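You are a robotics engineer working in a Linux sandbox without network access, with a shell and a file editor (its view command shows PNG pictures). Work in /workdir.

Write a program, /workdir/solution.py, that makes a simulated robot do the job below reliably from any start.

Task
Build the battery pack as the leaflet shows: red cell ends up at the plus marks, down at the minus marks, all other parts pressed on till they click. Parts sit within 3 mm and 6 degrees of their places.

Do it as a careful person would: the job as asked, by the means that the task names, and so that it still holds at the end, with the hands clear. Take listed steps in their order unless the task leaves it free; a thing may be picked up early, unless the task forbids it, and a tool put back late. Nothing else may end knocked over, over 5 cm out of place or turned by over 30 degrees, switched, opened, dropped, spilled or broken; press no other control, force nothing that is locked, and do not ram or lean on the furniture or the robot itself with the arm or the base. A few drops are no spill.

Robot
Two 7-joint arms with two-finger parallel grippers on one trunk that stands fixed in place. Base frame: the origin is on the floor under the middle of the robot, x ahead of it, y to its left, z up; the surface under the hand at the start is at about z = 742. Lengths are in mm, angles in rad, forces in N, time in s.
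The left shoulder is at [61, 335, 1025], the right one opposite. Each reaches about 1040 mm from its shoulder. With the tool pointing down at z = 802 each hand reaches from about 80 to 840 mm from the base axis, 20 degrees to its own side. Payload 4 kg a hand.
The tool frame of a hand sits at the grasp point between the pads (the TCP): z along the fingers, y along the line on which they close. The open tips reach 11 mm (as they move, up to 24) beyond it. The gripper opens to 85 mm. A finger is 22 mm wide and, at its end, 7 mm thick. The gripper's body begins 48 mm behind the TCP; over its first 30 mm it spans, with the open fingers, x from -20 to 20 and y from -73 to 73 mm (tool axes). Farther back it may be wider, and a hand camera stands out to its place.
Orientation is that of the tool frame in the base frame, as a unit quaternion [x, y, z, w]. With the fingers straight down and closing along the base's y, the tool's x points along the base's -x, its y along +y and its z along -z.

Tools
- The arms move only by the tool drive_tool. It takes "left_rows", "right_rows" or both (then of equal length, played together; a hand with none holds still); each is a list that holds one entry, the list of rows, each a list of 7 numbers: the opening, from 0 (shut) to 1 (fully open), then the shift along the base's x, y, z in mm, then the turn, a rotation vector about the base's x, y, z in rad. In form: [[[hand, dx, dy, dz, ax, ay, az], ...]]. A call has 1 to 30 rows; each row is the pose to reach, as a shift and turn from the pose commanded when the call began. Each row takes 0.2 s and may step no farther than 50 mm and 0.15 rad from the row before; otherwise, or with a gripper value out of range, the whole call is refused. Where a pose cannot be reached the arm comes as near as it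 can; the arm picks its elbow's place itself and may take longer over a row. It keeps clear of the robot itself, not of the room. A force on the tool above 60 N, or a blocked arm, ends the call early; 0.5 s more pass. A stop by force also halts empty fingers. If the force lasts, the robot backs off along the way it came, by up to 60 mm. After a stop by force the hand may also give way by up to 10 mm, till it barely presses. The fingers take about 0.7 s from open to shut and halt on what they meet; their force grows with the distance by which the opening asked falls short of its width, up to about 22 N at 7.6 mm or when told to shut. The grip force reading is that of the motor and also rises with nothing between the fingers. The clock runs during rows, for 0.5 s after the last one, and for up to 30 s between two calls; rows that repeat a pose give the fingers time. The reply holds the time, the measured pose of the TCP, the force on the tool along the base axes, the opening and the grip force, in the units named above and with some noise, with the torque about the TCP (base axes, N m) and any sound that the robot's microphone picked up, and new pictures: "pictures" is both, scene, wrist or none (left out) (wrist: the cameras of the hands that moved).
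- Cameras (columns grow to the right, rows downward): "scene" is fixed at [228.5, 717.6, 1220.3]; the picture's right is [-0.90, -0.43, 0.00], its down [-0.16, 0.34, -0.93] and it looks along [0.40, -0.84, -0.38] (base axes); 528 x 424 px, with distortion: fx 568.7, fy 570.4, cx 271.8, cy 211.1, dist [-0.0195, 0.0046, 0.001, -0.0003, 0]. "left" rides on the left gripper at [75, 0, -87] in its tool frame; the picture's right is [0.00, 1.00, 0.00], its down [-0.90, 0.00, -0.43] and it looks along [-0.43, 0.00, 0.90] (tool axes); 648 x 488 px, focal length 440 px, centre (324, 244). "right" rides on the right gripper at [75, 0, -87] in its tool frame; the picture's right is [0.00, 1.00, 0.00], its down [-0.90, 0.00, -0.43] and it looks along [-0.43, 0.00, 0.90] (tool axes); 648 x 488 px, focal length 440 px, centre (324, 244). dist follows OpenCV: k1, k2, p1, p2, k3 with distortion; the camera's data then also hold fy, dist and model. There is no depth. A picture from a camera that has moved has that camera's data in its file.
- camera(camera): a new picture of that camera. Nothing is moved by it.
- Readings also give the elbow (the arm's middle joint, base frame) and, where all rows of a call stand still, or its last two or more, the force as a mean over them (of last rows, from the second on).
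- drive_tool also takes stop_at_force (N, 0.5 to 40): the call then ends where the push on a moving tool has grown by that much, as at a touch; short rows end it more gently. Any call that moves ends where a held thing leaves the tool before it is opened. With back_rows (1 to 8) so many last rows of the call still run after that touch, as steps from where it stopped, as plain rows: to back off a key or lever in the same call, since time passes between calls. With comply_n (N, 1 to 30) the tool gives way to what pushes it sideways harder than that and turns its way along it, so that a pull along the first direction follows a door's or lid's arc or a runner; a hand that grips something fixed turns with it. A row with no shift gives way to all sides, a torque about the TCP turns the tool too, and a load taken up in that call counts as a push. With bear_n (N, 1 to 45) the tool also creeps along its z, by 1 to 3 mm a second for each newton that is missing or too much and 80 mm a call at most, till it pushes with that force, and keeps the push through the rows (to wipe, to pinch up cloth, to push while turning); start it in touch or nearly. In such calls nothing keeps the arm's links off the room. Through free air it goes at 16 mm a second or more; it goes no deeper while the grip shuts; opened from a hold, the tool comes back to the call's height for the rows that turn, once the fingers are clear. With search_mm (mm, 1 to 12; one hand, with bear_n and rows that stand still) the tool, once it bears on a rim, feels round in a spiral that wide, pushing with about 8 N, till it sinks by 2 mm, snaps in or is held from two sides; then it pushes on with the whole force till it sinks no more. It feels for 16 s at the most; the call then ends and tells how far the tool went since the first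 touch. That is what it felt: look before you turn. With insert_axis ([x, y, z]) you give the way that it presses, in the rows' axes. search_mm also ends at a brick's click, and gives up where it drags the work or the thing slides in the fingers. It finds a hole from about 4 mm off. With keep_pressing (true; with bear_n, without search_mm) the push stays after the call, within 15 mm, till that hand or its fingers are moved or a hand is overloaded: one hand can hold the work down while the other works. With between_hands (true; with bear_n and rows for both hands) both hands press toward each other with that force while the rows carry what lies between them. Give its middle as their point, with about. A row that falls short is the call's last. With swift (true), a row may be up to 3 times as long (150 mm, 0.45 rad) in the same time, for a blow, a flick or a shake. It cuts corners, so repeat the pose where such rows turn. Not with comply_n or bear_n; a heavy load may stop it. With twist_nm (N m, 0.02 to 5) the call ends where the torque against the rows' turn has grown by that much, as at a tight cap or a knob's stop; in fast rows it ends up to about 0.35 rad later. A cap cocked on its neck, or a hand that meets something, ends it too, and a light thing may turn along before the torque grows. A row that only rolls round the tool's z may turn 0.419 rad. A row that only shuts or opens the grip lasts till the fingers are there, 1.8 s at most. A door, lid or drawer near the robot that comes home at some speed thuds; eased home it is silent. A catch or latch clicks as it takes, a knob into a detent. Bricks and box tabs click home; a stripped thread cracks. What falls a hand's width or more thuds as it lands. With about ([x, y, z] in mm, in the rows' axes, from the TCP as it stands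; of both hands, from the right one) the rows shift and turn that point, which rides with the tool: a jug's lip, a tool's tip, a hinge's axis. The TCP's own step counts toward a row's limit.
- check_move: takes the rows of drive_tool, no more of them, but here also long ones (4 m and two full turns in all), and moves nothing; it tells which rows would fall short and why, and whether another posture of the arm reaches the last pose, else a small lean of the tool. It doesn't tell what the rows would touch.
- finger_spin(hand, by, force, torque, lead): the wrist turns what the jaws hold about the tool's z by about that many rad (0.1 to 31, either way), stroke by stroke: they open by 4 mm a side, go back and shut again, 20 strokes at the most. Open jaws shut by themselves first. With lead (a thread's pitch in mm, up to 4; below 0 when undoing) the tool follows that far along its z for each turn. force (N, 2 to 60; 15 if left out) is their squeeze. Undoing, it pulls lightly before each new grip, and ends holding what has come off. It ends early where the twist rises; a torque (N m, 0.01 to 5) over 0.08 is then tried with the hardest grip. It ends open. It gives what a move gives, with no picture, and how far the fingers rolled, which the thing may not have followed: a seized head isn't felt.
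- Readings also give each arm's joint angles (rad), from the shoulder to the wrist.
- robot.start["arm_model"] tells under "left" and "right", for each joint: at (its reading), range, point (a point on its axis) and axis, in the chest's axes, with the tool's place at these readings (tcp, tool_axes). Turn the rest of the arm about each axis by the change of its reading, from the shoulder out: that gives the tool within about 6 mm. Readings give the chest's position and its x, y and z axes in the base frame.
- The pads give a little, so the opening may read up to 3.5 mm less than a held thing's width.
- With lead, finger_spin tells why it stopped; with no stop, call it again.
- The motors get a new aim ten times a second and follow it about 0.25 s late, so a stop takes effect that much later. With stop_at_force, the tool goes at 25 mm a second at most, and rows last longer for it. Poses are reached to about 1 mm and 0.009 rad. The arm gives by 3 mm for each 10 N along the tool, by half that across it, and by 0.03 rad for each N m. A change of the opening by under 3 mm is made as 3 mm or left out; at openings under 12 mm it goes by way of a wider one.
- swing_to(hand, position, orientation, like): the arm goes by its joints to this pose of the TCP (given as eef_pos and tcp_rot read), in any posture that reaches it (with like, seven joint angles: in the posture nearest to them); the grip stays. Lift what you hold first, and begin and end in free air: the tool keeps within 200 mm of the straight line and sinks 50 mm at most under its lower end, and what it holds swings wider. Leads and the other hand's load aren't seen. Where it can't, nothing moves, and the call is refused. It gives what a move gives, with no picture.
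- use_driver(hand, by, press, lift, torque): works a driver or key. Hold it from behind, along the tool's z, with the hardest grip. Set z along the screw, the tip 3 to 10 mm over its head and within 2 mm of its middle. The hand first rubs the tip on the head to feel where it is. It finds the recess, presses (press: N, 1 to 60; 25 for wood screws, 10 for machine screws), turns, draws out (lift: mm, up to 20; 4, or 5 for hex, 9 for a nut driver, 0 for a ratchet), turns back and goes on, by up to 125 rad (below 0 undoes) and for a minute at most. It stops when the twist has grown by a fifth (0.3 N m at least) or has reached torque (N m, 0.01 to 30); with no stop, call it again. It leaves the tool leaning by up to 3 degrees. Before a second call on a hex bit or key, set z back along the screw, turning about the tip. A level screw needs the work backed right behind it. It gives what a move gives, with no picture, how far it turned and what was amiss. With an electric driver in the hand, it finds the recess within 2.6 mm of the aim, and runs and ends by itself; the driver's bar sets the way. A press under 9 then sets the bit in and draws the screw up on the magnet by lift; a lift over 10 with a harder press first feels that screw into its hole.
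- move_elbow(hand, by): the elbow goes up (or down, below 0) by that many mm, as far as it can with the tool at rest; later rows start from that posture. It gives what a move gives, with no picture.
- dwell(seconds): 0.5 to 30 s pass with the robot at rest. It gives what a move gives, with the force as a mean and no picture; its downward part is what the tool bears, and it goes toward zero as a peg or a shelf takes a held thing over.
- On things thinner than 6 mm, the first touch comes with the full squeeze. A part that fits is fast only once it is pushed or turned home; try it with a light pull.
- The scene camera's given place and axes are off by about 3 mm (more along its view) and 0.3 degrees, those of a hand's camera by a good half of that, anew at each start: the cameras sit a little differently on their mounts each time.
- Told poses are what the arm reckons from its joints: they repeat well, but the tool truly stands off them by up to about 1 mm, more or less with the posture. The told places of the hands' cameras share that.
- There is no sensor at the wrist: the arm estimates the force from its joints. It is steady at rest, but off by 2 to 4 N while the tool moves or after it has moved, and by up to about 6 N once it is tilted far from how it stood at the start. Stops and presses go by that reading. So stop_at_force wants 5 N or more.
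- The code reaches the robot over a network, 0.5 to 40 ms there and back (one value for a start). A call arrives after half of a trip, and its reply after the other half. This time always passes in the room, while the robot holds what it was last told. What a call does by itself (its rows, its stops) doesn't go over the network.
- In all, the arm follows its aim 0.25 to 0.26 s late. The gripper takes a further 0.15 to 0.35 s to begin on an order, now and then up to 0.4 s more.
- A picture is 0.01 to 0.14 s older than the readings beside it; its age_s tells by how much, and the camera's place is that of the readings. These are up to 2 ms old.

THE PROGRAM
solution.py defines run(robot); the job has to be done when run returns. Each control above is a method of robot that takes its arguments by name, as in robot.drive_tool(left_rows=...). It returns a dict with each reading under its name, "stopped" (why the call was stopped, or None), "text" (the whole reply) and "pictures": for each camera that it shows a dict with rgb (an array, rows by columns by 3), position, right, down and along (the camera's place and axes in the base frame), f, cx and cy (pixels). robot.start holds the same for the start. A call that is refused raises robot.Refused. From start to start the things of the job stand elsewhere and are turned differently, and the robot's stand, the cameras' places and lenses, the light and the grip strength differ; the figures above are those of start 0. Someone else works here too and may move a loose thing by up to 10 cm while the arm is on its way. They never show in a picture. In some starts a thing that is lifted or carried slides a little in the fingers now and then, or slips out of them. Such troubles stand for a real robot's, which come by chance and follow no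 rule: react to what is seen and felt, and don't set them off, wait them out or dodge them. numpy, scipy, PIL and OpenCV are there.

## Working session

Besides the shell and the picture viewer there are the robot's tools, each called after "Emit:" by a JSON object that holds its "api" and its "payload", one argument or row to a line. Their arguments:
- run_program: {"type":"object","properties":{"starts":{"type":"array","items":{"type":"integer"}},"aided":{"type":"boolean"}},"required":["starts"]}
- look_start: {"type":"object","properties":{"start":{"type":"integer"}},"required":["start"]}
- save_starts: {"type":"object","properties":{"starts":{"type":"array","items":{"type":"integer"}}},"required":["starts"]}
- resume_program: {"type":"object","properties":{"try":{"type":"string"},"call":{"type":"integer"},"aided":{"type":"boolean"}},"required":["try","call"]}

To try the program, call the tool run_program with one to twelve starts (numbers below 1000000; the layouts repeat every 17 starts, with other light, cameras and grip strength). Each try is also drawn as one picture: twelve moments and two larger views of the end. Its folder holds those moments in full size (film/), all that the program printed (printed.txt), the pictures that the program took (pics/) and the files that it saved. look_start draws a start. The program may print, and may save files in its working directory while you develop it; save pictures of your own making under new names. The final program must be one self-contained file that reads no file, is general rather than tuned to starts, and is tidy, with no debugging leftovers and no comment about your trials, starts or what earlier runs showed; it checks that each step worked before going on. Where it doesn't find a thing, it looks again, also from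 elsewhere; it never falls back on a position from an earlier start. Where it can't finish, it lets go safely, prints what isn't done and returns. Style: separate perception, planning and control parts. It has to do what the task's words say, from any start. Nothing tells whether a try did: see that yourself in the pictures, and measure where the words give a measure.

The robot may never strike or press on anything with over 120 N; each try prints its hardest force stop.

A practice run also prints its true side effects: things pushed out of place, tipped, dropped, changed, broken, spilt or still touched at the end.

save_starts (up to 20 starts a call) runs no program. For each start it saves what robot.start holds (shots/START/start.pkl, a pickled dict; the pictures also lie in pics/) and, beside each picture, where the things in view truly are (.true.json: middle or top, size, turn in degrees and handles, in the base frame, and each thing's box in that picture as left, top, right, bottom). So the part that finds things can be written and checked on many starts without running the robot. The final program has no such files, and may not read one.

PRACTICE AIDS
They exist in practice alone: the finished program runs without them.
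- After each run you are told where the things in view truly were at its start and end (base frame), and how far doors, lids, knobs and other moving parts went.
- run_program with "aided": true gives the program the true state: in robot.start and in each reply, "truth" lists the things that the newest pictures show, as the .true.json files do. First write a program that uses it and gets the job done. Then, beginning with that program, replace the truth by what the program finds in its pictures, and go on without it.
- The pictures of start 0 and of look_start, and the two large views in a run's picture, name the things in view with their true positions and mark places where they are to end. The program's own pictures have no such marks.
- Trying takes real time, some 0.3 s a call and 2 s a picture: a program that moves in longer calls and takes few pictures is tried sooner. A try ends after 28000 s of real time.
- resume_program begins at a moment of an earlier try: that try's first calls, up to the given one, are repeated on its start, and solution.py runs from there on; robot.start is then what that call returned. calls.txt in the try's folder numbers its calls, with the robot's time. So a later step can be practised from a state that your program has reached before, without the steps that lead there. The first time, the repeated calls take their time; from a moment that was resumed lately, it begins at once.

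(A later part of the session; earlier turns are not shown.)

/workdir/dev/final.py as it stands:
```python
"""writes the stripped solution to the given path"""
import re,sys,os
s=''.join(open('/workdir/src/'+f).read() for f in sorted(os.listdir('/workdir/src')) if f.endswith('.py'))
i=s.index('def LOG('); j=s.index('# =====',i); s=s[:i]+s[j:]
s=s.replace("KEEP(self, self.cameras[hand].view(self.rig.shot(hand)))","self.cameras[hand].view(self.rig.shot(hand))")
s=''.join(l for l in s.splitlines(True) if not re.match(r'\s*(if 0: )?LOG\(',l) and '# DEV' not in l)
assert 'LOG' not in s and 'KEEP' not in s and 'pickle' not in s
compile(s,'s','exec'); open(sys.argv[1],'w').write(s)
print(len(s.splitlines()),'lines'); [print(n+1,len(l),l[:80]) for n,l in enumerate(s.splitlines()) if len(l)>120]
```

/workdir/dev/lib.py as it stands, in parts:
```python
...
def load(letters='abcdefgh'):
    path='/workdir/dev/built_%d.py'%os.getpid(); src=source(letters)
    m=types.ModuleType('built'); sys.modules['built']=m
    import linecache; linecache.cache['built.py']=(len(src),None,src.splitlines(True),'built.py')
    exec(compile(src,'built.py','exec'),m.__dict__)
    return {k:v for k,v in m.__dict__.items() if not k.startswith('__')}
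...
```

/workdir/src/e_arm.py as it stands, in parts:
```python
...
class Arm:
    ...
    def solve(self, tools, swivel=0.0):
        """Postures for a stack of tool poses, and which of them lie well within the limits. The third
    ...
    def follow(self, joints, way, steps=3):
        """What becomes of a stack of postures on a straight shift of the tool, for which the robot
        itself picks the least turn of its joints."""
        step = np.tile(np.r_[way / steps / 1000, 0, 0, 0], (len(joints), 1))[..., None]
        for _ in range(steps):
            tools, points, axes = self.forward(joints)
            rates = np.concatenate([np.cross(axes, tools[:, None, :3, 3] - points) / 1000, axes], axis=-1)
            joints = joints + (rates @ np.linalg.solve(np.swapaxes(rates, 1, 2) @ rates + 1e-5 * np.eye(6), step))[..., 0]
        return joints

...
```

View /workdir/runs/054_start607/film.png

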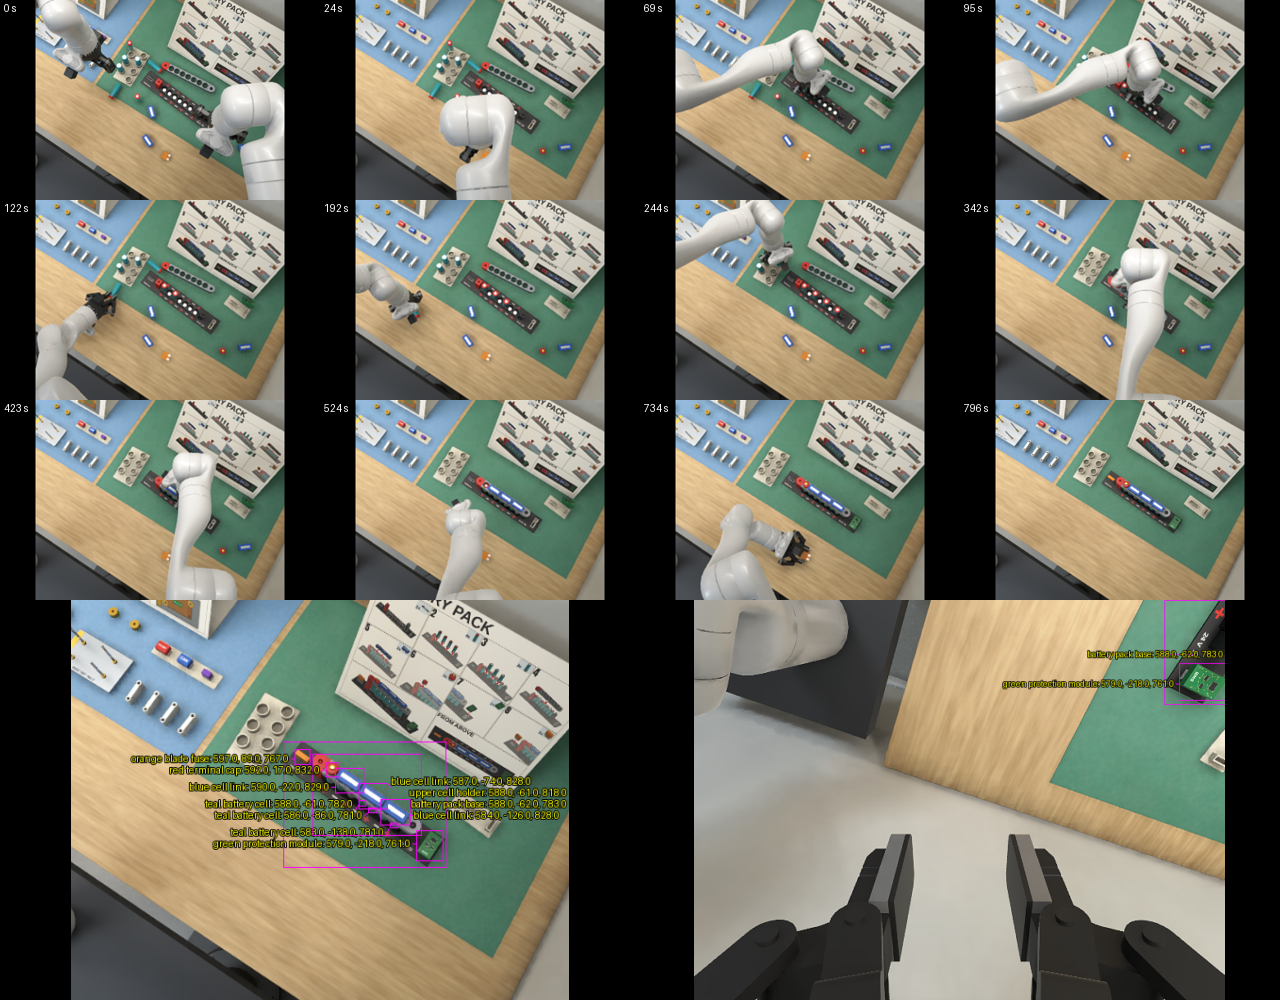

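```bash
cd /workdir && sed -n '/PLAN the cap/,$p' runs/054_start607/log.txt | grep -vE "^ +(call|drive_tool|swing_to) [0-9.]+ +elbow [-0-9.]+ \[\]" | cut -c1-190 | head -70
```

```text
PLAN the cap [ 500. -299.  756.] left seats 6.4 12
VIEW 47
track cap [0.1 0.3 0. ] [-0.   0.   1.2] found 0.87 len 240
grip 24.1 servo [-0.1 -0.3 -0.3] [ 0.2 -1.2  0.5]
    call 481.5 stopped (left hand): the held thing left the tool; the commanded pose is now the measured one elbow -329.8 []
TROUBLE the cap slipped out of the hand
VIEW 48
VIEW 49
track base [0.1 0.5 0.8] [-0.  -0.2 -0. ] found 0.86 len 5970
track stand [-1.2 -0.3  0.2] [-0.1 -0.1 -0. ] found 0.75 len 745
found cap [ 568. -187.  754.] up [-0.38  0.93  0.01]
PLAN the cap [ 568. -187.  754.] right table 34.0 18
VIEW 50
track cap [-3.9 -0.7  1.6] [-3.6 -0.9  0.4] found 0.70 len 156
grip 24.1 servo [-0.3 -0.2  0. ] [-0.7  0.4  2. ]
VIEW 51
in hand cap [-0.3 -0.5  1.6] [-0.   8.7  0. ] found 0.62 len 464
    call 527.9 stopped in row 16 (right hand): the force on the tool changed by as much as was asked; the commanded pose now lies on the row's line, as far along as the tool got elbow -146.1
set down [ 0.   0.5 -3.5] [-0.8  0.4  1.9]
PLAN the cap [428.   1. 752.] left seats 15.6 14
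VIEW 52
track cap [-0.6  1.1  0.1] [-0.   0.  -0.6] found 0.82 len 346
grip 23.7 servo [-0.5 -0.3 -0.3] [-0.4 -1.7 -0.1]
VIEW 53
in hand cap [ 1.5  0.4 -0.1] [ 0.  -2.2  0. ] found 0.73 len 388
track base [ 3.8 -6.9 -0.8] [0.1 0.  1.9] found 0.89 len 2965
VIEW 54
in hand cap [ 1.1  0.1 -3.8] [ 0.  -8.7  0. ] found 0.58 len 468
track base [0.4 0.9 0.3] [0.2 0.1 0.1] found 0.89 len 3165
lag [0.1 0.2] now [ 0.6 -0.4 14. ]
    call 578.2 stopped in row 12 (left hand): the force on the tool changed by as much as was asked; the commanded pose now lies on the row's line, as far along as the tool got elbow -330.0 
ended [ 1.1  0.2 10.2] [-0.6 -1.2  1.4] clicks 4
VIEW 55
in hand cap [ 1.3 -0.   2.8] [-0.   6.3 -0. ] found 0.66 len 398
track base [ 0.3 -0.2  0. ] [-0.1  0.   0. ] found 0.88 len 3275
lag [0.1 0.1] now [-0.4  0.  12.9]
    call 584.9 stopped in row 16 (left hand): the force on the tool changed by as much as was asked; the commanded pose now lies on the row's line, as far along as the tool got elbow -330.0 
ended [-0.6 -1.6  3. ] [ 0.  -2.6  2.8] clicks 4
no stop [-1.4 -2.3 31.2] [ 3.1 -3.1 20.6]
pushed [-0.5 -1.5  2.8] [-0.5 -5.1  3.3] clicks 4
VIEW 56
track base [-0.2  1.3 -0.9] [ 0.3  0.2 -0.1] found 0.84 len 2735
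    call 605.1 stopped in row 19 (left hand): the force on the tool changed by as much as was asked; the commanded pose now lies on the row's line, as far along as the tool got elbow -330.0 
    call 610.1  elbow -330.0 ['heard: snap']
no stop [-0.9  1.8 34.3] [ 4.6 -2.7 26.1]
pressed [-0.3  0.4  0.5] [-0.5 -0.4  3. ] clicks 5
VIEW 57
track base [ 0.1 -0.3  0.3] [-0. -0. -0.] found 0.84 len 2760
confirm cap [ 1.3 -1.2  0.1] [-2.8  3.2  0. ] found 0.76 len 210
polarity 431 -117
PLAN the module [ 722. -296.  751.] right table 18.4 65
VIEW 58
track module [-2.9  2.3  1.2] [ 0.2  2.8 -0.6] found 0.86 len 553
grip 50.0 servo [-0.  -0.1  0.5] [-1.4 -0.1  0.4]
VIEW 59
in hand module [-0.6  0.2 -0.1] [-0.1  0.7  0.2] found 0.70 len 934
    call 658.5 stopped in row 14 (right hand): the force on the tool changed by as much as was asked; the commanded pose now lies on the row's line, as far along as the tool got elbow -348.9
set down [-0.1  0.5 -1.4] [0.4 0.4 1. ]
PLAN the module [ 428. -236.  750.] right seats 1.0 70
VIEW 60
track module [-2.6  1.7  0.1] [ 0.   0.  -0.5] found 0.84 len 584
grip 50.0 servo [-0.3 -0.1  0.4] [-1.8 -0.3  1.9]
VIEW 61
in hand module [ 0.5 -0.5 -0.1] [ 0.  -0.9 -0.1] found 0.62 len 872
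track base [ 0.1 -0.4  0.4] [-0.1 -0.1 -0.1] found 0.96 len 2670
VIEW 62
in hand module [ 0.6 -0.5 -0.5] [ 0.  -0.2 -0.1] found 0.57 len 743
track base [-0.2 -0.2 -1.5] [-0.3 -0.1  0.3] found 0.55 len 1275
lag [ 0.1 -0. ] now [ 0.1 -0.1 11.2]
    call 703.9 stopped in row 13 (right hand): the force on the tool changed by as much as was asked; the commanded pose now lies on the row's line, as far along as the tool got elbow -277.0
```

```bash
cd /workdir && python dev/final.py solution.py; python dev/lint.py solution.py; wc solution.py; grep -nE "LOG|KEEP|DEV|pickle|open\(" solution.py
```

```text
2069 lines
1144 122             joints = joints + (rates @ np.linalg.solve(np.swapaxes(rates, 1, 2) 
unused local probes in fit_edges
unused local k in genexpr
unused local contrast in calibrate
unused local points in poll
unused local paint in poll
unused local right in find_leaflet
unused local left in find_leaflet
unused local name in all
unused local near in bodies
unused local but in bodies
unused local scatter in tumbles
unused local points in room_left
unused local middles in room_left
unused local busy in options
unused local reach in genexpr
unused local start in survey
unused globals ['fingertips', 'run']
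unused members []
foreign attrs ['BORDER_REPLICATE', 'CC_STAT_AREA', 'COLOR_RGB2HSV', 'DIST_L2', 'GaussianBlur', 'INTER_AREA', 'INTER_LINEAR', 'MORPH_OPEN', 'Refused', 'T', 'any', 'append', 'arange', 'arccos', 'arctan2', 'argmax', 'argmin', 'argsort', 'argwhere', 'array', 'as_matrix', 'as_quat', 'as_rotvec', 'asarray', 'astype', 'atan2', 'c_', 'camera', 'ceil', 'choice', 'clear', 'clip', 'combinations', 'concatenate', 'connectedComponentsWithStats', 'contourArea', 'convertScaleAbs', 'convexHull', 'copy', 'cos', 'cross', 'cumsum', 'cvtColor', 'default_rng', 'degrees', 'delete', 'diff', 'dilate', 'dirichlet', 'discard', 'distanceTransform', 'divide', 'drive_tool', 'einsum', 'exp', 'extend', 'fillConvexPoly', 'flatnonzero', 'float32', 'from_euler', 'from_matrix', 'from_quat', 'from_rotvec', 'fromkeys', 'full', 'get', 'hstack', 'hypot', 'index', 'inf', 'int32', 'int8', 'isfinite', 'isin', 'islice', 'linalg', 'linspace', 'log', 'max', 'maximum', 'mean', 'median', 'mgrid', 'min', 'minimum', 'morphologyEx', 'moveaxis', 'ndarray', 'negative', 'nonzero', 'norm', 'normal', 'ones', 'outer', 'pi', 'pointPolygonTest', 'product', 'ptp', 'r_', 'radians', 'ravel', 'reduceat', 'remap', 'remove', 'repeat', 'reshape', 'resize', 'round', 'searchsorted', 'sign', 'sin', 'split', 'sqrt', 'stack', 'standard_normal', 'start', 'subtract', 'sum', 'swapaxes', 'swing_to', 'tile', 'tolist', 'uint8', 'unique', 'unravel_index', 'update', 'values', 'vstack', 'where', 'zeros']
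  2069  12960 109398 solution.py
```

```bash
cd /workdir && python - <<'EOF'
def sub(path, old, new):
    s=open(path).read(); assert s.count(old)==1,(path,old,s.count(old)); open(path,'w').write(s.replace(old,new))
sub('src/e_arm.py','''            joints = joints + (rates @ np.linalg.solve(np.swapaxes(rates, 1, 2) @ rates + 1e-5 * np.eye(6), step))[..., 0]
''','''            gram = np.swapaxes(rates, 1, 2) @ rates + 1e-5 * np.eye(6)
            joints = joints + (rates @ np.linalg.solve(gram, step))[..., 0]
''')
EOF
python dev/final.py solution.py && cp solution.py dev/final_v8.py && rm -rf dev/src_v8 && cp -r src dev/src_v8
cat > dev/chk.py <<'EOF'
"""slips and thuds in the calls of a run"""
import sys,glob,re
for d in sorted(glob.glob('/workdir/runs/'+sys.argv[1]+'*')):
    t=open(d+'/calls.txt').read()
    print(d.split('/')[-1],'slips',t.count('left the tool'),'|',open(d+'/printed.txt').read().strip()[:150])
EOF
ls runs/054_start606; head -c 600 runs/045_start1000/calls.txt
```

```text
2070 lines
calls.txt
film
film.png
log.txt
pics
printed.txt
solution.py
survey.pkl
view001.pkl
view002.pkl
view003.pkl
view004.pkl
view005.pkl
view006.pkl
view007.pkl
view008.pkl
view009.pkl
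view010.pkl
view011.pkl
view012.pkl
view013.pkl
view014.pkl
view015.pkl
view016.pkl
view017.pkl
view018.pkl
view019.pkl
view020.pkl
view021.pkl
view022.pkl
view023.pkl
view024.pkl
view025.pkl
view026.pkl
view027.pkl
view028.pkl
view029.pkl
view030.pkl
view031.pkl
view032.pkl
view033.pkl
view034.pkl
view035.pkl
view036.pkl
view037.pkl
view038.pkl
view039.pkl
view040.pkl
view041.pkl
view042.pkl
view043.pkl
view044.pkl
view045.pkl
view046.pkl
view047.pkl
view048.pkl
view049.pkl
view050.pkl
view051.pkl
view052.pkl
view053.pkl
view054.pkl
view055.pkl
view056.pkl
view057.pkl
view058.pkl
1 14.3 s swing_to
2 27.7 s swing_to
3 27.7 s camera
4 30.8 s swing_to
5 30.8 s camera
6 35.4 s swing_to
7 35.4 s camera
8 39.5 s swing_to
9 43.2 s swing_to
10 43.2 s camera
11 45.8 s swing_to
12 45.8 s camera
13 48.8 s swing_to
14 48.8 s camera
15 50.6 s swing_to
16 50.6 s camera
17 73.5 s swing_to
18 74.8 s drive_tool
19 74.8 s camera
20 79.0 s drive_tool
21 80.3 s drive_tool
22 82.0 s drive_tool
23 85.0 s swing_to
24 86.0 s swing_to
25 86.0 s camera
26 89.7 s drive_tool
27 89.7 s camera
28 90.6 s drive_tool
29 96.3 s drive_tool
30 97.4 s drive_tool
31 99.1 s drive_tool
32 99.1 s camera
33 10
```

Emit:
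{"api": "run_program", "payload": {
  "starts": [1012,1013,1014,1015,1016,1017,1018,1019,1020,1021]
}}

```text
start 1012: the program ran to its end; ended at 594 s after 286 calls; force stops 0; side effects: none; picture: runs/055_start1012/film.png
truly, at the start (base frame, mm): battery pack base middle [397.0, -73.0, 783.0], turned -19.0 degrees; teal battery cell middle [583.0, 61.0, 777.0], turned -97.0 degrees; teal battery cell middle [556.0, 187.0, 781.0], turned -89.0 degrees; teal battery cell middle [596.0, 187.0, 781.0], turned -89.0 degrees; teal battery cell middle [703.0, 184.0, 752.0], turned 95.0 degrees; teal battery cell middle [535.0, 235.0, 781.0], turned -89.0 degrees; teal battery cell middle [575.0, 235.0, 781.0], turned -89.0 degrees; teal battery cell middle [646.0, 234.0, 781.0], turned 146.0 degrees; upper cell holder middle [634.0, -11.0, 751.0], turned -93.0 degrees; blue cell link middle [750.0, -314.0, 753.0], turned 90.0 degrees; blue cell link middle [396.0, -237.0, 751.0], turned 169.0 degrees; blue cell link middle [467.0, -297.0, 753.0], turned -45.0 degrees; red terminal cap middle [580.0, -347.0, 756.0], turned 111.0 degrees; green protection module middle [833.0, -301.0, 752.0], turned -85.0 degrees; orange blade fuse middle [627.0, -192.0, 747.0], turned -40.0 degrees; cell rack middle [576.0, 211.0, 752.0], turned 1.0 degrees
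truly, at the end (base frame, mm): battery pack base middle [397.0, -74.0, 783.0], turned -19.0 degrees; teal battery cell middle [421.0, -82.0, 781.0], turned -113.0 degrees; teal battery cell middle [470.0, -99.0, 782.0], turned 127.0 degrees; teal battery cell middle [397.0, -74.0, 781.0], turned -128.0 degrees; teal battery cell middle [446.0, -91.0, 781.0], turned -126.0 degrees; teal battery cell middle [371.0, -65.0, 781.0], turned 94.0 degrees; upper cell holder middle [396.0, -73.0, 817.0], turned -19.0 degrees; blue cell link middle [457.0, -95.0, 828.0], turned 161.0 degrees; blue cell link middle [408.0, -78.0, 828.0], turned 161.0 degrees; blue cell link middle [359.0, -61.0, 828.0], turned -19.0 degrees; red terminal cap middle [322.0, -48.0, 830.0], turned 150.0 degrees; green protection module middle [546.0, -125.0, 763.0], turned -19.0 degrees; orange blade fuse middle [255.0, -24.0, 765.0], turned -19.0 degrees
The battery pack is built.

start 1013: the program ran to its end; ended at 730 s after 358 calls; force stops 0; side effects: none; picture: runs/055_start1013/film.png
truly, at the start (base frame, mm): battery pack base middle [545.0, -90.0, 783.0], turned -96.0 degrees; teal battery cell middle [500.0, 147.0, 781.0], turned -89.0 degrees; teal battery cell middle [540.0, 147.0, 781.0], turned -89.0 degrees; teal battery cell middle [580.0, 148.0, 781.0], turned -89.0 degrees; teal battery cell middle [686.0, 163.0, 777.0], turned 154.0 degrees; teal battery cell middle [519.0, 195.0, 781.0], turned -89.0 degrees; teal battery cell middle [559.0, 195.0, 781.0], turned -89.0 degrees; teal battery cell middle [717.0, 247.0, 777.0], turned -22.0 degrees; upper cell holder middle [663.0, -14.0, 751.0], turned -83.0 degrees; blue cell link middle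 [610.0, -332.0, 753.0], turned 126.0 degrees; blue cell link middle [532.0, -345.0, 753.0], turned -81.0 degrees; blue cell link middle [381.0, -153.0, 751.0], turned -170.0 degrees; red terminal cap middle [421.0, -253.0, 754.0], turned 161.0 degrees; green protection module middle [430.0, 39.0, 750.0], turned -31.0 degrees; orange blade fuse middle [768.0, -308.0, 747.0], turned 75.0 degrees; cell rack middle [559.0, 171.0, 752.0], turned 1.0 degrees
truly, at the end (base frame, mm): battery pack base middle [546.0, -90.0, 783.0], turned -96.0 degrees; teal battery cell middle [548.0, -63.0, 782.0], turned -111.0 degrees; teal battery cell middle [538.0, -167.0, 782.0], turned -168.0 degrees; teal battery cell middle [551.0, -38.0, 782.0], turned -48.0 degrees; teal battery cell middle [543.0, -115.0, 782.0], turned 128.0 degrees; teal battery cell middle [540.0, -141.0, 782.0], turned -112.0 degrees; teal battery cell middle [545.0, -89.0, 782.0], turned -146.0 degrees; teal battery cell middle [554.0, -11.0, 782.0], turned 4.0 degrees; upper cell holder middle [546.0, -89.0, 818.0], turned -96.0 degrees; blue cell link middle [539.0, -153.0, 829.0], turned 84.0 degrees; blue cell link middle [550.0, -50.0, 829.0], turned -96.0 degrees; blue cell link middle [544.0, -102.0, 829.0], turned -96.0 degrees; red terminal cap middle [554.0, -11.0, 832.0], turned 115.0 degrees; green protection module middle [530.0, -246.0, 763.0], turned -96.0 degrees; orange blade fuse middle [561.0, 60.0, 766.0], turned 85.0 degrees
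The battery pack is built.

start 1014: the program ran to its end; ended at 801 s after 396 calls; force stops 0; side effects: none; picture: runs/055_start1014/film.png
truly, at the start (base frame, mm): battery pack base middle [519.0, -40.0, 783.0], turned -10.0 degrees; teal battery cell middle [453.0, 93.0, 775.0], turned 11.0 degrees; teal battery cell middle [653.0, 117.0, 781.0], turned -90.0 degrees; teal battery cell middle [693.0, 117.0, 781.0], turned -90.0 degrees; teal battery cell middle [817.0, 87.0, 777.0], turned -88.0 degrees; teal battery cell middle [633.0, 165.0, 781.0], turned -90.0 degrees; teal battery cell middle [673.0, 165.0, 781.0], turned -90.0 degrees; teal battery cell middle [751.0, 169.0, 781.0], turned -176.0 degrees; upper cell holder middle [763.0, -42.0, 751.0], turned -95.0 degrees; blue cell link middle [505.0, -200.0, 751.0], turned -89.0 degrees; blue cell link middle [611.0, -223.0, 753.0], turned 169.0 degrees; blue cell link middle [450.0, -385.0, 751.0], turned -156.0 degrees; red terminal cap middle [754.0, -365.0, 756.0], turned 153.0 degrees; green protection module middle [830.0, -438.0, 752.0], turned 106.0 degrees; orange blade fuse middle [698.0, -153.0, 747.0], turned -27.0 degrees; white spacer bar middle [633.0, 286.0, 754.0], turned -93.0 degrees
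truly, at the end (base frame, mm): battery pack base middle [521.0, -40.0, 783.0], turned -10.0 degrees; teal battery cell middle [443.0, -27.0, 781.0], turned 4.0 degrees; teal battery cell middle [495.0, -35.0, 781.0], turned -105.0 degrees; teal battery cell middle [571.0, -49.0, 781.0], turned -108.0 degrees; teal battery cell middle [545.0, -44.0, 781.0], turned -110.0 degrees; teal battery cell middle [520.0, -40.0, 781.0], turned -120.0 degrees; teal battery cell middle [468.0, -31.0, 781.0], turned -138.0 degrees; teal battery cell middle [597.0, -54.0, 782.0], turned 158.0 degrees; upper cell holder middle [520.0, -40.0, 817.0], turned -10.0 degrees; blue cell link middle [532.0, -42.0, 828.0], turned -10.0 degrees; blue cell link middle [481.0, -33.0, 828.0], turned 170.0 degrees; blue cell link middle [584.0, -51.0, 828.0], turned 170.0 degrees; red terminal cap middle [443.0, -26.0, 830.0], turned 178.0 degrees; green protection module middle [675.0, -67.0, 763.0], turned -10.0 degrees; orange blade fuse middle [372.0, -14.0, 764.0], turned 171.0 degrees
The battery pack is built.

start 1015: the program ran to its end; ended at 640 s after 313 calls; force stops 0; side effects: none; picture: runs/055_start1015/film.png
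truly, at the start (base frame, mm): battery pack base middle [583.0, -56.0, 783.0], turned -95.0 degrees; teal battery cell middle [499.0, 90.0, 777.0], turned -45.0 degrees; teal battery cell middle [477.0, 191.0, 752.0], turned 91.0 degrees; teal battery cell middle [626.0, 172.0, 781.0], turned -88.0 degrees; teal battery cell middle [654.0, 109.0, 753.0], turned -9.0 degrees; teal battery cell middle [564.0, 218.0, 781.0], turned -88.0 degrees; teal battery cell middle [604.0, 219.0, 781.0], turned -88.0 degrees; teal battery cell middle [667.0, 237.0, 781.0], turned -3.0 degrees; upper cell holder middle [687.0, -32.0, 751.0], turned -86.0 degrees; blue cell link middle [484.0, 17.0, 753.0], turned 48.0 degrees; blue cell link middle [380.0, -31.0, 751.0], turned -113.0 degrees; blue cell link middle [559.0, -365.0, 753.0], turned 129.0 degrees; red terminal cap middle [500.0, -298.0, 756.0], turned -136.0 degrees; green protection module middle [721.0, -294.0, 752.0], turned 5.0 degrees; orange blade fuse middle [368.0, -123.0, 745.0], turned -174.0 degrees; white spacer bar middle [533.0, 336.0, 754.0], turned -93.0 degrees
truly, at the end (base frame, mm): battery pack base middle [583.0, -56.0, 783.0], turned -95.0 degrees; teal battery cell middle [586.0, -29.0, 782.0], turned -51.0 degrees; teal battery cell middle [581.0, -80.0, 782.0], turned 44.0 degrees; teal battery cell middle [588.0, -3.0, 782.0], turned -64.0 degrees; teal battery cell middle [576.0, -132.0, 782.0], turned -26.0 degrees; teal battery cell middle [584.0, -55.0, 782.0], turned -143.0 degrees; teal battery cell middle [579.0, -106.0, 782.0], turned -115.0 degrees; teal battery cell middle [590.0, 23.0, 782.0], turned 20.0 degrees; upper cell holder middle [583.0, -55.0, 818.0], turned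 -95.0 degrees; blue cell link middle [582.0, -68.0, 829.0], turned 85.0 degrees; blue cell link middle [587.0, -16.0, 829.0], turned -95.0 degrees; blue cell link middle [577.0, -120.0, 829.0], turned 85.0 degrees; red terminal cap middle [590.0, 23.0, 832.0], turned -110.0 degrees; green protection module middle [569.0, -212.0, 763.0], turned -95.0 degrees; orange blade fuse middle [596.0, 94.0, 766.0], turned 85.0 degrees
The battery pack is built.

start 1016: the program ran to its end; ended at 670 s after 331 calls; force stops 0; side effects: none; picture: runs/055_start1016/film.png
truly, at the start (base frame, mm): battery pack base middle [492.0, -171.0, 783.0], turned -130.0 degrees; teal battery cell middle [611.0, 70.0, 777.0], turned 97.0 degrees; teal battery cell middle [677.0, -23.0, 777.0], turned -7.0 degrees; teal battery cell middle [693.0, 167.0, 781.0], turned -90.0 degrees; teal battery cell middle [805.0, 151.0, 777.0], turned 118.0 degrees; teal battery cell middle [633.0, 215.0, 781.0], turned -90.0 degrees; teal battery cell middle [673.0, 215.0, 781.0], turned -90.0 degrees; teal battery cell middle [815.0, 227.0, 777.0], turned 53.0 degrees; upper cell holder middle [803.0, -2.0, 751.0], turned 82.0 degrees; blue cell link middle [445.0, -360.0, 751.0], turned -175.0 degrees; blue cell link middle [928.0, -328.0, 753.0], turned 68.0 degrees; blue cell link middle [722.0, -62.0, 753.0], turned -74.0 degrees; red terminal cap middle [771.0, -391.0, 756.0], turned 167.0 degrees; green protection module middle [695.0, -408.0, 752.0], turned 24.0 degrees; orange blade fuse middle [750.0, -322.0, 747.0], turned 35.0 degrees; cell rack middle [673.0, 191.0, 752.0], turned 0.0 degrees
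truly, at the end (base frame, mm): battery pack base middle [492.0, -171.0, 783.0], turned -130.0 degrees; teal battery cell middle [544.0, -111.0, 782.0], turned 105.0 degrees; teal battery cell middle [510.0, -151.0, 781.0], turned -11.0 degrees; teal battery cell middle [527.0, -131.0, 781.0], turned -120.0 degrees; teal battery cell middle [443.0, -230.0, 781.0], turned 8.0 degrees; teal battery cell middle [493.0, -171.0, 781.0], turned -80.0 degrees; teal battery cell middle [459.0, -211.0, 781.0], turned -124.0 degrees; teal battery cell middle [477.0, -190.0, 781.0], turned -73.0 degrees; upper cell holder middle [493.0, -171.0, 817.0], turned -130.0 degrees; blue cell link middle [518.0, -141.0, 828.0], turned -131.0 degrees; blue cell link middle [451.0, -220.0, 827.0], turned 50.0 degrees; blue cell link middle [484.0, -181.0, 828.0], turned -131.0 degrees; red terminal cap middle [544.0, -112.0, 831.0], turned 127.0 degrees; green protection module middle [391.0, -291.0, 761.0], turned -130.0 degrees; orange blade fuse middle [590.0, -56.0, 766.0], turned 50.0 degrees
The battery pack is built.

start 1017: the program ran to its end; ended at 621 s after 305 calls; force stops 0; side effects: none; picture: runs/055_start1017/film.png
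truly, at the start (base frame, mm): battery pack base middle [643.0, -173.0, 783.0], turned 88.0 degrees; teal battery cell middle [562.0, 52.0, 777.0], turned 67.0 degrees; teal battery cell middle [591.0, 135.0, 781.0], turned -88.0 degrees; teal battery cell middle [631.0, 137.0, 781.0], turned -88.0 degrees; teal battery cell middle [774.0, 14.0, 777.0], turned -53.0 degrees; teal battery cell middle [569.0, 183.0, 781.0], turned -88.0 degrees; teal battery cell middle [609.0, 184.0, 781.0], turned -88.0 degrees; teal battery cell middle [638.0, 84.0, 777.0], turned 115.0 degrees; upper cell holder middle [720.0, -88.0, 751.0], turned -92.0 degrees; blue cell link middle [748.0, -438.0, 753.0], turned -42.0 degrees; blue cell link middle [731.0, -368.0, 753.0], turned -4.0 degrees; blue cell link middle [463.0, -280.0, 751.0], turned 20.0 degrees; red terminal cap middle [687.0, -423.0, 756.0], turned 23.0 degrees; green protection module middle [451.0, -81.0, 750.0], turned 41.0 degrees; orange blade fuse middle [563.0, -199.0, 747.0], turned -153.0 degrees; bus tap base middle [598.0, 549.0, 782.0], turned -90.0 degrees
truly, at the end (base frame, mm): battery pack base middle [643.0, -173.0, 783.0], turned 88.0 degrees; teal battery cell middle [641.0, -252.0, 782.0], turned 11.0 degrees; teal battery cell middle [644.0, -148.0, 782.0], turned -155.0 degrees; teal battery cell middle [642.0, -226.0, 782.0], turned -62.0 degrees; teal battery cell middle [645.0, -96.0, 782.0], turned -20.0 degrees; teal battery cell middle [643.0, -174.0, 782.0], turned -41.0 degrees; teal battery cell middle [645.0, -122.0, 782.0], turned -54.0 degrees; teal battery cell middle [643.0, -200.0, 782.0], turned 105.0 degrees; upper cell holder middle [643.0, -174.0, 818.0], turned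 88.0 degrees; blue cell link middle [645.0, -109.0, 829.0], turned 88.0 degrees; blue cell link middle [642.0, -213.0, 829.0], turned -92.0 degrees; blue cell link middle [644.0, -161.0, 829.0], turned -92.0 degrees; red terminal cap middle [641.0, -252.0, 832.0], turned 105.0 degrees; green protection module middle [649.0, -16.0, 763.0], turned 88.0 degrees; orange blade fuse middle [638.0, -323.0, 767.0], turned 88.0 degrees; fuse stand middle [723.0, -278.0, 750.0], turned 0.0 degrees
The battery pack is built.

start 1018: the program ran to its end; ended at 824 s after 393 calls; force stops 0; side effects: none; picture: runs/055_start1018/film.png
truly, at the start (base frame, mm): battery pack base middle [546.0, -205.0, 783.0], turned -87.0 degrees; teal battery cell middle [326.0, -40.0, 775.0], turned -104.0 degrees; teal battery cell middle [603.0, 50.0, 781.0], turned -91.0 degrees; teal battery cell middle [643.0, 50.0, 781.0], turned -91.0 degrees; teal battery cell middle [682.0, 49.0, 781.0], turned -91.0 degrees; teal battery cell middle [583.0, 98.0, 781.0], turned -91.0 degrees; teal battery cell middle [623.0, 98.0, 781.0], turned -91.0 degrees; teal battery cell middle [635.0, 207.0, 777.0], turned -78.0 degrees; upper cell holder middle [432.0, -115.0, 750.0], turned 72.0 degrees; blue cell link middle [519.0, -543.0, 753.0], turned -44.0 degrees; blue cell link middle [545.0, -454.0, 753.0], turned 146.0 degrees; blue cell link middle [409.0, -468.0, 751.0], turned 57.0 degrees; red terminal cap middle [658.0, -486.0, 756.0], turned -118.0 degrees; green protection module middle [668.0, -135.0, 752.0], turned 82.0 degrees; orange blade fuse middle [789.0, -358.0, 747.0], turned -123.0 degrees; cell rack middle [623.0, 74.0, 752.0], turned -1.0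 degrees
truly, at the end (base frame, mm): battery pack base middle [545.0, -203.0, 783.0], turned -88.0 degrees; teal battery cell middle [544.0, -177.0, 782.0], turned -122.0 degrees; teal battery cell middle [543.0, -125.0, 782.0], turned -161.0 degrees; teal battery cell middle [545.0, -202.0, 782.0], turned -111.0 degrees; teal battery cell middle [546.0, -228.0, 782.0], turned -162.0 degrees; teal battery cell middle [543.0, -150.0, 782.0], turned -144.0 degrees; teal battery cell middle [547.0, -254.0, 782.0], turned -157.0 degrees; teal battery cell middle [548.0, -280.0, 782.0], turned 150.0 degrees; upper cell holder middle [545.0, -202.0, 818.0], turned -88.0 degrees; blue cell link middle [547.0, -267.0, 829.0], turned 93.0 degrees; blue cell link middle [544.0, -163.0, 829.0], turned 92.0 degrees; blue cell link middle [546.0, -215.0, 829.0], turned 92.0 degrees; red terminal cap middle [543.0, -124.0, 832.0], turned -141.0 degrees; green protection module middle [551.0, -360.0, 763.0], turned -88.0 degrees; orange blade fuse middle [540.0, -52.0, 766.0], turned 91.0 degrees
The battery pack is built.

start 1019: the program ran to its end; ended at 785 s after 373 calls; force stops 0; side effects: none; picture: runs/055_start1019/film.png
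truly, at the start (base frame, mm): battery pack base middle [667.0, -72.0, 783.0], turned -92.0 degrees; teal battery cell middle [592.0, 83.0, 777.0], turned 134.0 degrees; teal battery cell middle [618.0, 102.0, 752.0], turned 167.0 degrees; teal battery cell middle [693.0, 167.0, 781.0], turned -90.0 degrees; teal battery cell middle [736.0, 67.0, 777.0], turned -10.0 degrees; teal battery cell middle [633.0, 215.0, 781.0], turned -90.0 degrees; teal battery cell middle [673.0, 215.0, 781.0], turned -90.0 degrees; teal battery cell middle [757.0, 283.0, 753.0], turned -4.0 degrees; upper cell holder middle [790.0, 125.0, 751.0], turned -88.0 degrees; blue cell link middle [467.0, -307.0, 751.0], turned -161.0 degrees; blue cell link middle [563.0, -39.0, 753.0], turned -110.0 degrees; blue cell link middle [749.0, -125.0, 753.0], turned 64.0 degrees; red terminal cap middle [622.0, -294.0, 756.0], turned 169.0 degrees; green protection module middle [435.0, -150.0, 750.0], turned 179.0 degrees; orange blade fuse middle [704.0, -364.0, 747.0], turned 132.0 degrees; cell rack middle [673.0, 191.0, 752.0], turned 0.0 degrees
truly, at the end (base frame, mm): battery pack base middle [667.0, -72.0, 783.0], turned -92.0 degrees; teal battery cell middle [670.0, 7.0, 782.0], turned 107.0 degrees; teal battery cell middle [666.0, -97.0, 782.0], turned 122.0 degrees; teal battery cell middle [669.0, -18.0, 782.0], turned -92.0 degrees; teal battery cell middle [668.0, -45.0, 782.0], turned -18.0 degrees; teal battery cell middle [667.0, -71.0, 782.0], turned -143.0 degrees; teal battery cell middle [666.0, -123.0, 782.0], turned 176.0 degrees; upper cell holder middle [667.0, -71.0, 818.0], turned -92.0 degrees; blue cell link middle [667.0, -84.0, 829.0], turned -92.0 degrees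; blue cell link middle [668.0, -32.0, 829.0], turned -92.0 degrees; blue cell link middle [665.0, -136.0, 829.0], turned 88.0 degrees; red terminal cap middle [670.0, 7.0, 832.0], turned 138.0 degrees; green protection module middle [663.0, -229.0, 763.0], turned -92.0 degrees; orange blade fuse middle [672.0, 79.0, 766.0], turned 89.0 degrees
The battery pack is built.

start 1020: the program ran to its end; ended at 538 s after 275 calls; force stops 0; side effects: none; picture: runs/055_start1020/film.png
truly, at the start (base frame, mm): battery pack base middle [569.0, -111.0, 783.0], turned -89.0 degrees; teal battery cell middle [371.0, 68.0, 775.0], turned 99.0 degrees; teal battery cell middle [494.0, 126.0, 777.0], turned 106.0 degrees; teal battery cell middle [593.0, 167.0, 781.0], turned -90.0 degrees; teal battery cell middle [633.0, 167.0, 781.0], turned -90.0 degrees; teal battery cell middle [533.0, 215.0, 781.0], turned -90.0 degrees; teal battery cell middle [573.0, 215.0, 781.0], turned -90.0 degrees; teal battery cell middle [716.0, 278.0, 777.0], turned -76.0 degrees; upper cell holder middle [688.0, 10.0, 751.0], turned -89.0 degrees; blue cell link middle [718.0, -418.0, 753.0], turned 19.0 degrees; blue cell link middle [382.0, -297.0, 751.0], turned 46.0 degrees; blue cell link middle [490.0, -195.0, 753.0], turned 97.0 degrees; red terminal cap middle [688.0, -322.0, 756.0], turned 62.0 degrees; green protection module middle [408.0, -89.0, 750.0], turned 169.0 degrees; orange blade fuse middle [617.0, -342.0, 747.0], turned -160.0 degrees; cell rack middle [573.0, 191.0, 752.0], turned 0.0 degrees
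truly, at the end (base frame, mm): battery pack base middle [569.0, -111.0, 783.0], turned -89.0 degrees; teal battery cell middle [569.0, -85.0, 782.0], turned 70.0 degrees; teal battery cell middle [569.0, -136.0, 782.0], turned 87.0 degrees; teal battery cell middle [569.0, -58.0, 782.0], turned -119.0 degrees; teal battery cell middle [569.0, -188.0, 782.0], turned -39.0 degrees; teal battery cell middle [570.0, -162.0, 782.0], turned -143.0 degrees; teal battery cell middle [569.0, -110.0, 782.0], turned -137.0 degrees; teal battery cell middle [568.0, -32.0, 782.0], turned -50.0 degrees; upper cell holder middle [569.0, -110.0, 818.0], turned -89.0 degrees; blue cell link middle [569.0, -175.0, 829.0], turned 91.0 degrees; blue cell link middle [568.0, -71.0, 829.0], turned 91.0 degrees; blue cell link middle [569.0, -123.0, 829.0], turned 91.0 degrees; red terminal cap middle [568.0, -32.0, 832.0], turned 66.0 degrees; green protection module middle [570.0, -268.0, 763.0], turned -89.0 degrees; orange blade fuse middle [567.0, 40.0, 766.0], turned 91.0 degrees
The battery pack is built.

start 1021: the program ran to its end; ended at 543 s after 289 calls; force stops 0; side effects: none; picture: runs/055_start1021/film.png
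truly, at the start (base frame, mm): battery pack base middle [568.0, -72.0, 783.0], turned -90.0 degrees; teal battery cell middle [497.0, 135.0, 777.0], turned 168.0 degrees; teal battery cell middle [553.0, 167.0, 781.0], turned -90.0 degrees; teal battery cell middle [593.0, 167.0, 781.0], turned -90.0 degrees; teal battery cell middle [640.0, 115.0, 777.0], turned 52.0 degrees; teal battery cell middle [533.0, 215.0, 781.0], turned -90.0 degrees; teal battery cell middle [573.0, 215.0, 781.0], turned -90.0 degrees; teal battery cell middle [773.0, 255.0, 777.0], turned 160.0 degrees; upper cell holder middle [434.0, -77.0, 749.0], turned -86.0 degrees; blue cell link middle [552.0, -294.0, 753.0], turned -115.0 degrees; blue cell link middle [751.0, -302.0, 753.0], turned 168.0 degrees; blue cell link middle [406.0, -258.0, 751.0], turned 19.0 degrees; red terminal cap middle [651.0, -341.0, 756.0], turned 25.0 degrees; green protection module middle [659.0, -96.0, 752.0], turned -107.0 degrees; orange blade fuse middle [425.0, -311.0, 745.0], turned -27.0 degrees; cell rack middle [573.0, 191.0, 752.0], turned 0.0 degrees
truly, at the end (base frame, mm): battery pack base middle [569.0, -72.0, 783.0], turned -90.0 degrees; teal battery cell middle [568.0, 8.0, 782.0], turned -147.0 degrees; teal battery cell middle [569.0, -97.0, 782.0], turned -143.0 degrees; teal battery cell middle [568.0, -18.0, 782.0], turned -101.0 degrees; teal battery cell middle [569.0, -45.0, 782.0], turned 41.0 degrees; teal battery cell middle [569.0, -123.0, 782.0], turned -116.0 degrees; teal battery cell middle [568.0, -71.0, 782.0], turned -143.0 degrees; teal battery cell middle [569.0, -149.0, 782.0], turned 113.0 degrees; upper cell holder middle [569.0, -71.0, 818.0], turned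 -90.0 degrees; blue cell link middle [569.0, -32.0, 829.0], turned -90.0 degrees; blue cell link middle [569.0, -136.0, 829.0], turned 90.0 degrees; blue cell link middle [569.0, -84.0, 829.0], turned 90.0 degrees; red terminal cap middle [569.0, 7.0, 832.0], turned -2.0 degrees; green protection module middle [569.0, -229.0, 763.0], turned -90.0 degrees; orange blade fuse middle [568.0, 79.0, 766.0], turned 90.0 degrees
The battery pack is built.
```

```bash
cd /workdir; python dev/chk.py 055; grep -hE "stopped|heard|leant" runs/055*/calls.txt | sed 's/^[0-9]* [0-9.]* s //; s/row [0-9]*/row N/' | cut -c1-110 | sort | uniq -c | sort -nr | head; ls runs/055_start1012/pics | head -8; ls runs/055_start1012/pics | wc -l; cat runs/055_start1012/pics/$(ls runs/055_start1012/pics | grep json | sed -n 12p)
```

```text
055_start1012 slips 0 | The battery pack is built.
055_start1013 slips 0 | The battery pack is built.
055_start1014 slips 0 | The battery pack is built.
055_start1015 slips 0 | The battery pack is built.
055_start1016 slips 0 | The battery pack is built.
055_start1017 slips 0 | The battery pack is built.
055_start1018 slips 0 | The battery pack is built.
055_start1019 slips 0 | The battery pack is built.
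055_start1020 slips 0 | The battery pack is built.
055_start1021 slips 0 | The battery pack is built.
000_left.json
000_left.png
000_right.json
000_right.png
000_scene.json
000_scene.png
010_left.json
010_left.png
136
{"position": [250.3, -21.9, 991.9], "right": [0.3306, 0.9437, 0.0025], "down": [0.8495, -0.2988, 0.435], "along": [0.4113, -0.1416, -0.9004], "f": 439.8, "cx": 324.0, "cy": 244.0, "age_s": 0.034}
```

```bash
cd /workdir && python dev/chk.py 054; python dev/chk.py 045; awk '{print NF}' runs/055*/calls.txt | sort | uniq -c; awk 'NF>4' runs/05[45]*/calls.txt | head -5; ls runs/055_start1014; ls runs/055_start1014/film
```

```text
054_start606 slips 0 | The battery pack is built.
054_start607 slips 0 | The battery pack is built.
054_start608 slips 0 | The battery pack is built.
054_start609 slips 0 | The battery pack is built.
054_start610 slips 0 | The battery pack is built.
054_start611 slips 0 | The battery pack is built.
054_start612 slips 0 | The battery pack is built.
054_start624 slips 0 | The battery pack is built.
045_start1000 slips 0 | The battery pack is built.
045_start1001 slips 0 | The battery pack is built.
045_start1002 slips 0 | The battery pack is built.
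045_start1003 slips 0 | The battery pack is built.
045_start1004 slips 0 | The battery pack is built.
045_start1005 slips 0 | 
045_start1006 slips 0 | Stopped: the link on cells 6 and 7 could not be fitted: no hand can get at the link. Not fitted: the link on cells 6 and 7, the cap, the module, the f
045_start1007 slips 0 | The battery pack is built.
045_start1008 slips 0 | The battery pack is built.
045_start1009 slips 0 | The battery pack is built.
045_start1010 slips 0 | The battery pack is built.
045_start1011 slips 0 | The battery pack is built.
   3319 4
calls.txt
film
film.png
pics
printed.txt
solution.py
00_0s.png
01_25s.png
02_69s.png
03_94s.png
04_123s.png
05_184s.png
06_250s.png
07_347s.png
08_433s.png
09_536s.png
10_741s.png
11_801s.png
```

```bash
cd /workdir && grep -l "left the tool" runs/*/calls.txt | head -3; cat > dev/pol.py <<'EOF'
"""python dev/pol.py RUN start:x,y,yaw ... : top view of the seven cell ends, from each try's own last picture before the first link"""
import sys,glob,json,numpy as np,cv2
rows=[]
for a in sys.argv[2:]:
    s,v=a.split(':'); x,y,yaw=map(float,v.split(',')); c,n=np.cos(np.radians(yaw)),np.sin(np.radians(yaw))
    d=glob.glob(f'/workdir/runs/{sys.argv[1]}_start{s}')[0]
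    U,V=np.meshgrid(np.arange(-125,125,.5),np.arange(22,-22,-.5))
    P=np.stack([x+c*U-n*V,y+n*U+c*V,np.full(U.shape,817.)],-1); best=None
    for j in sorted(glob.glob(d+'/pics/*_[lr]*.json')):
        k=json.load(open(j))
        if 'position' not in k: continue
        q=P-k['position']; z=q@k['along']
        u,w=k['cx']+k['f']*(q@k['right'])/z,k['cy']+k['f']*(q@k['down'])/z
        if z.min()<30 or z.max()>450: continue
        im=cv2.remap(cv2.imread(j[:-4]+'png'),u.astype('f4'),w.astype('f4'),cv2.INTER_LINEAR)
        h=cv2.cvtColor(im,cv2.COLOR_BGR2HSV).astype(int); seen=0
        for i in range(7):
            m=np.hypot(U-26*(i-3),V)<7; H,S,L=h[m].T
            red=(((H<10)|(H>168))&(S>110)&(L>60)).mean(); teal=((H>75)&(H<100)&(S>90)).mean(); pale=((S<70)&(L>110)).mean()
            blue=((H>103)&(H<125)&(S>120)).mean()
            seen+=min(red+teal+pale,1)-3*blue
        if best is None or seen>=best[0]: best=(seen,im,j.split('/')[-1])
    cv2.putText(best[1],f'{s} {best[2][:-5]}',(2,12),0,.4,(0,255,255)); rows.append(best[1])
rows+=[np.zeros_like(rows[0])]*(len(rows)%2)
cv2.imwrite('/workdir/pics/pol.png',np.vstack([np.hstack(rows[i:i+2]) for i in range(0,len(rows),2)]))
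EOF
python dev/pol.py 055 1012:397,-74,-19 1013:546,-90,-96 1014:521,-40,-10 1015:583,-56,-95 1016:492,-171,-130 1017:643,-173,88 1018:545,-203,-88 1019:667,-72,-92 1020:569,-111,-89 1021:569,-72,-90
```

```text
(no output)
```

View /workdir/pics/pol.png

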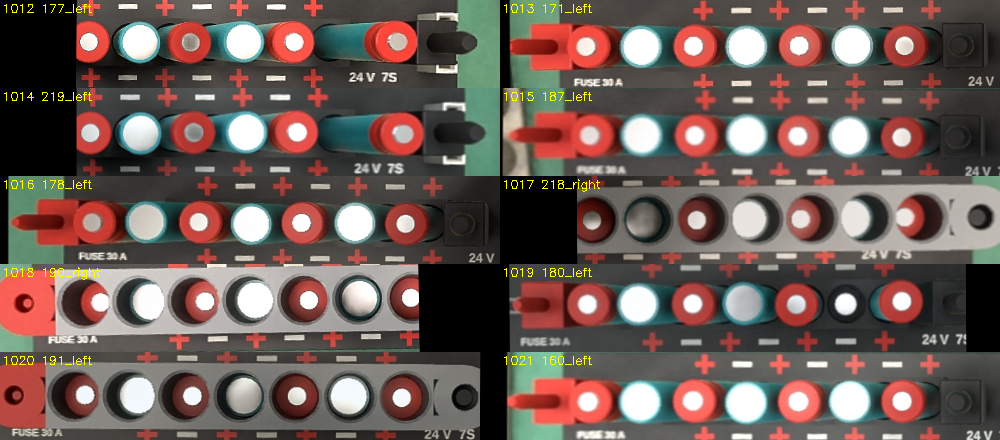

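```bash
cd /workdir && sed -i 's/            seen+=min(red+teal+pale,1)-3\*blue/            seen+=(red+pale*.3 if i%2==0 else pale)*(3 if i==5 else 1)-3*blue/' dev/pol.py && python dev/pol.py 055 1012:397,-74,-19 1014:521,-40,-10 1019:667,-72,-92
```

```text
(no output)
```

View /workdir/pics/pol.png

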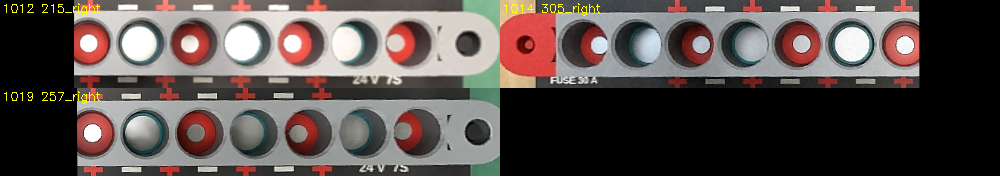

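```bash
cd /workdir && for d in runs/03[3-9]* runs/04[1456]* runs/054*; do [ -f $d/log.txt ] || continue; awk -v d=$(basename $d) '/^PLAN/{plan=$0} /TROUBLE/{ if($0~/not where|missed/) {t=$0; p=plan; want=1} else want=0} /^found/ && want {print d, substr(t,9,30), "|", substr(p,index(p,"["),20), "->", substr($0,7,32); want=0}' $d/log.txt; done | sed 's/  */ /g' | cut -c1-130; ls -d runs/03[3-9]* runs/04[1456]* runs/054* | wc -l; cat runs/03[3-9]*/log.txt runs/04[1456]*/log.txt runs/054*/log.txt 2>/dev/null | grep TROUBLE | cut -c9-60 | sort | uniq -c | sort -nr | head -20
```

```text
033_start26 the fingers missed the link | [ 396. -237. 751.] -> link [ 382. -293. 751.] up [-0.
033_start29 the fingers missed the fuse | [ 369. -123. 745.] -> fuse [424. -43. 745.] up [ 0. 
033_start33 the fingers missed the cap | [ 623. -295. 757.] -> cap [ 618. -382. 757.] up [ 0. 
033_start33 the base is not where it was | [ 516. -188. 745.] -> base [668. -73. 795.] up [0. 0. 
041_start189 the fingers missed the holder | [ 772. -130. 751.] -> holder [749. -67. 751.] up [ 0. 
044_start601 the fingers missed the cell | [594. 243. 788.] lef -> cell [593. 243. 785.] up [ 0.39 
046_start1006 the fingers missed the holder | [684. 2. 751.] lef -> holder [648. 19. 751.] up [0. 0
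054_start609 the fingers missed the link | [ 462. -282. 752.] -> link [ 433. -224. 751.] up [-0.
45
     26 the arm has no free way
     20 the cell is not to be found
     16 the cell slipped out of the hand
      4 the module slipped out of the hand
      4 the cap slipped out of the hand
      3 the link slipped out of the hand
      2 the fingers missed the link
      2 the fingers missed the holder
      2 the cell is not where it was
      1 the module is not where it was
      1 the fingers missed the fuse
      1 the fingers missed the cell
      1 the fingers missed the cap
      1 the base is not where it was
      1 no hand can get at the cell
      1 it does not go home
      1 a cell with its red end down would not go in
```

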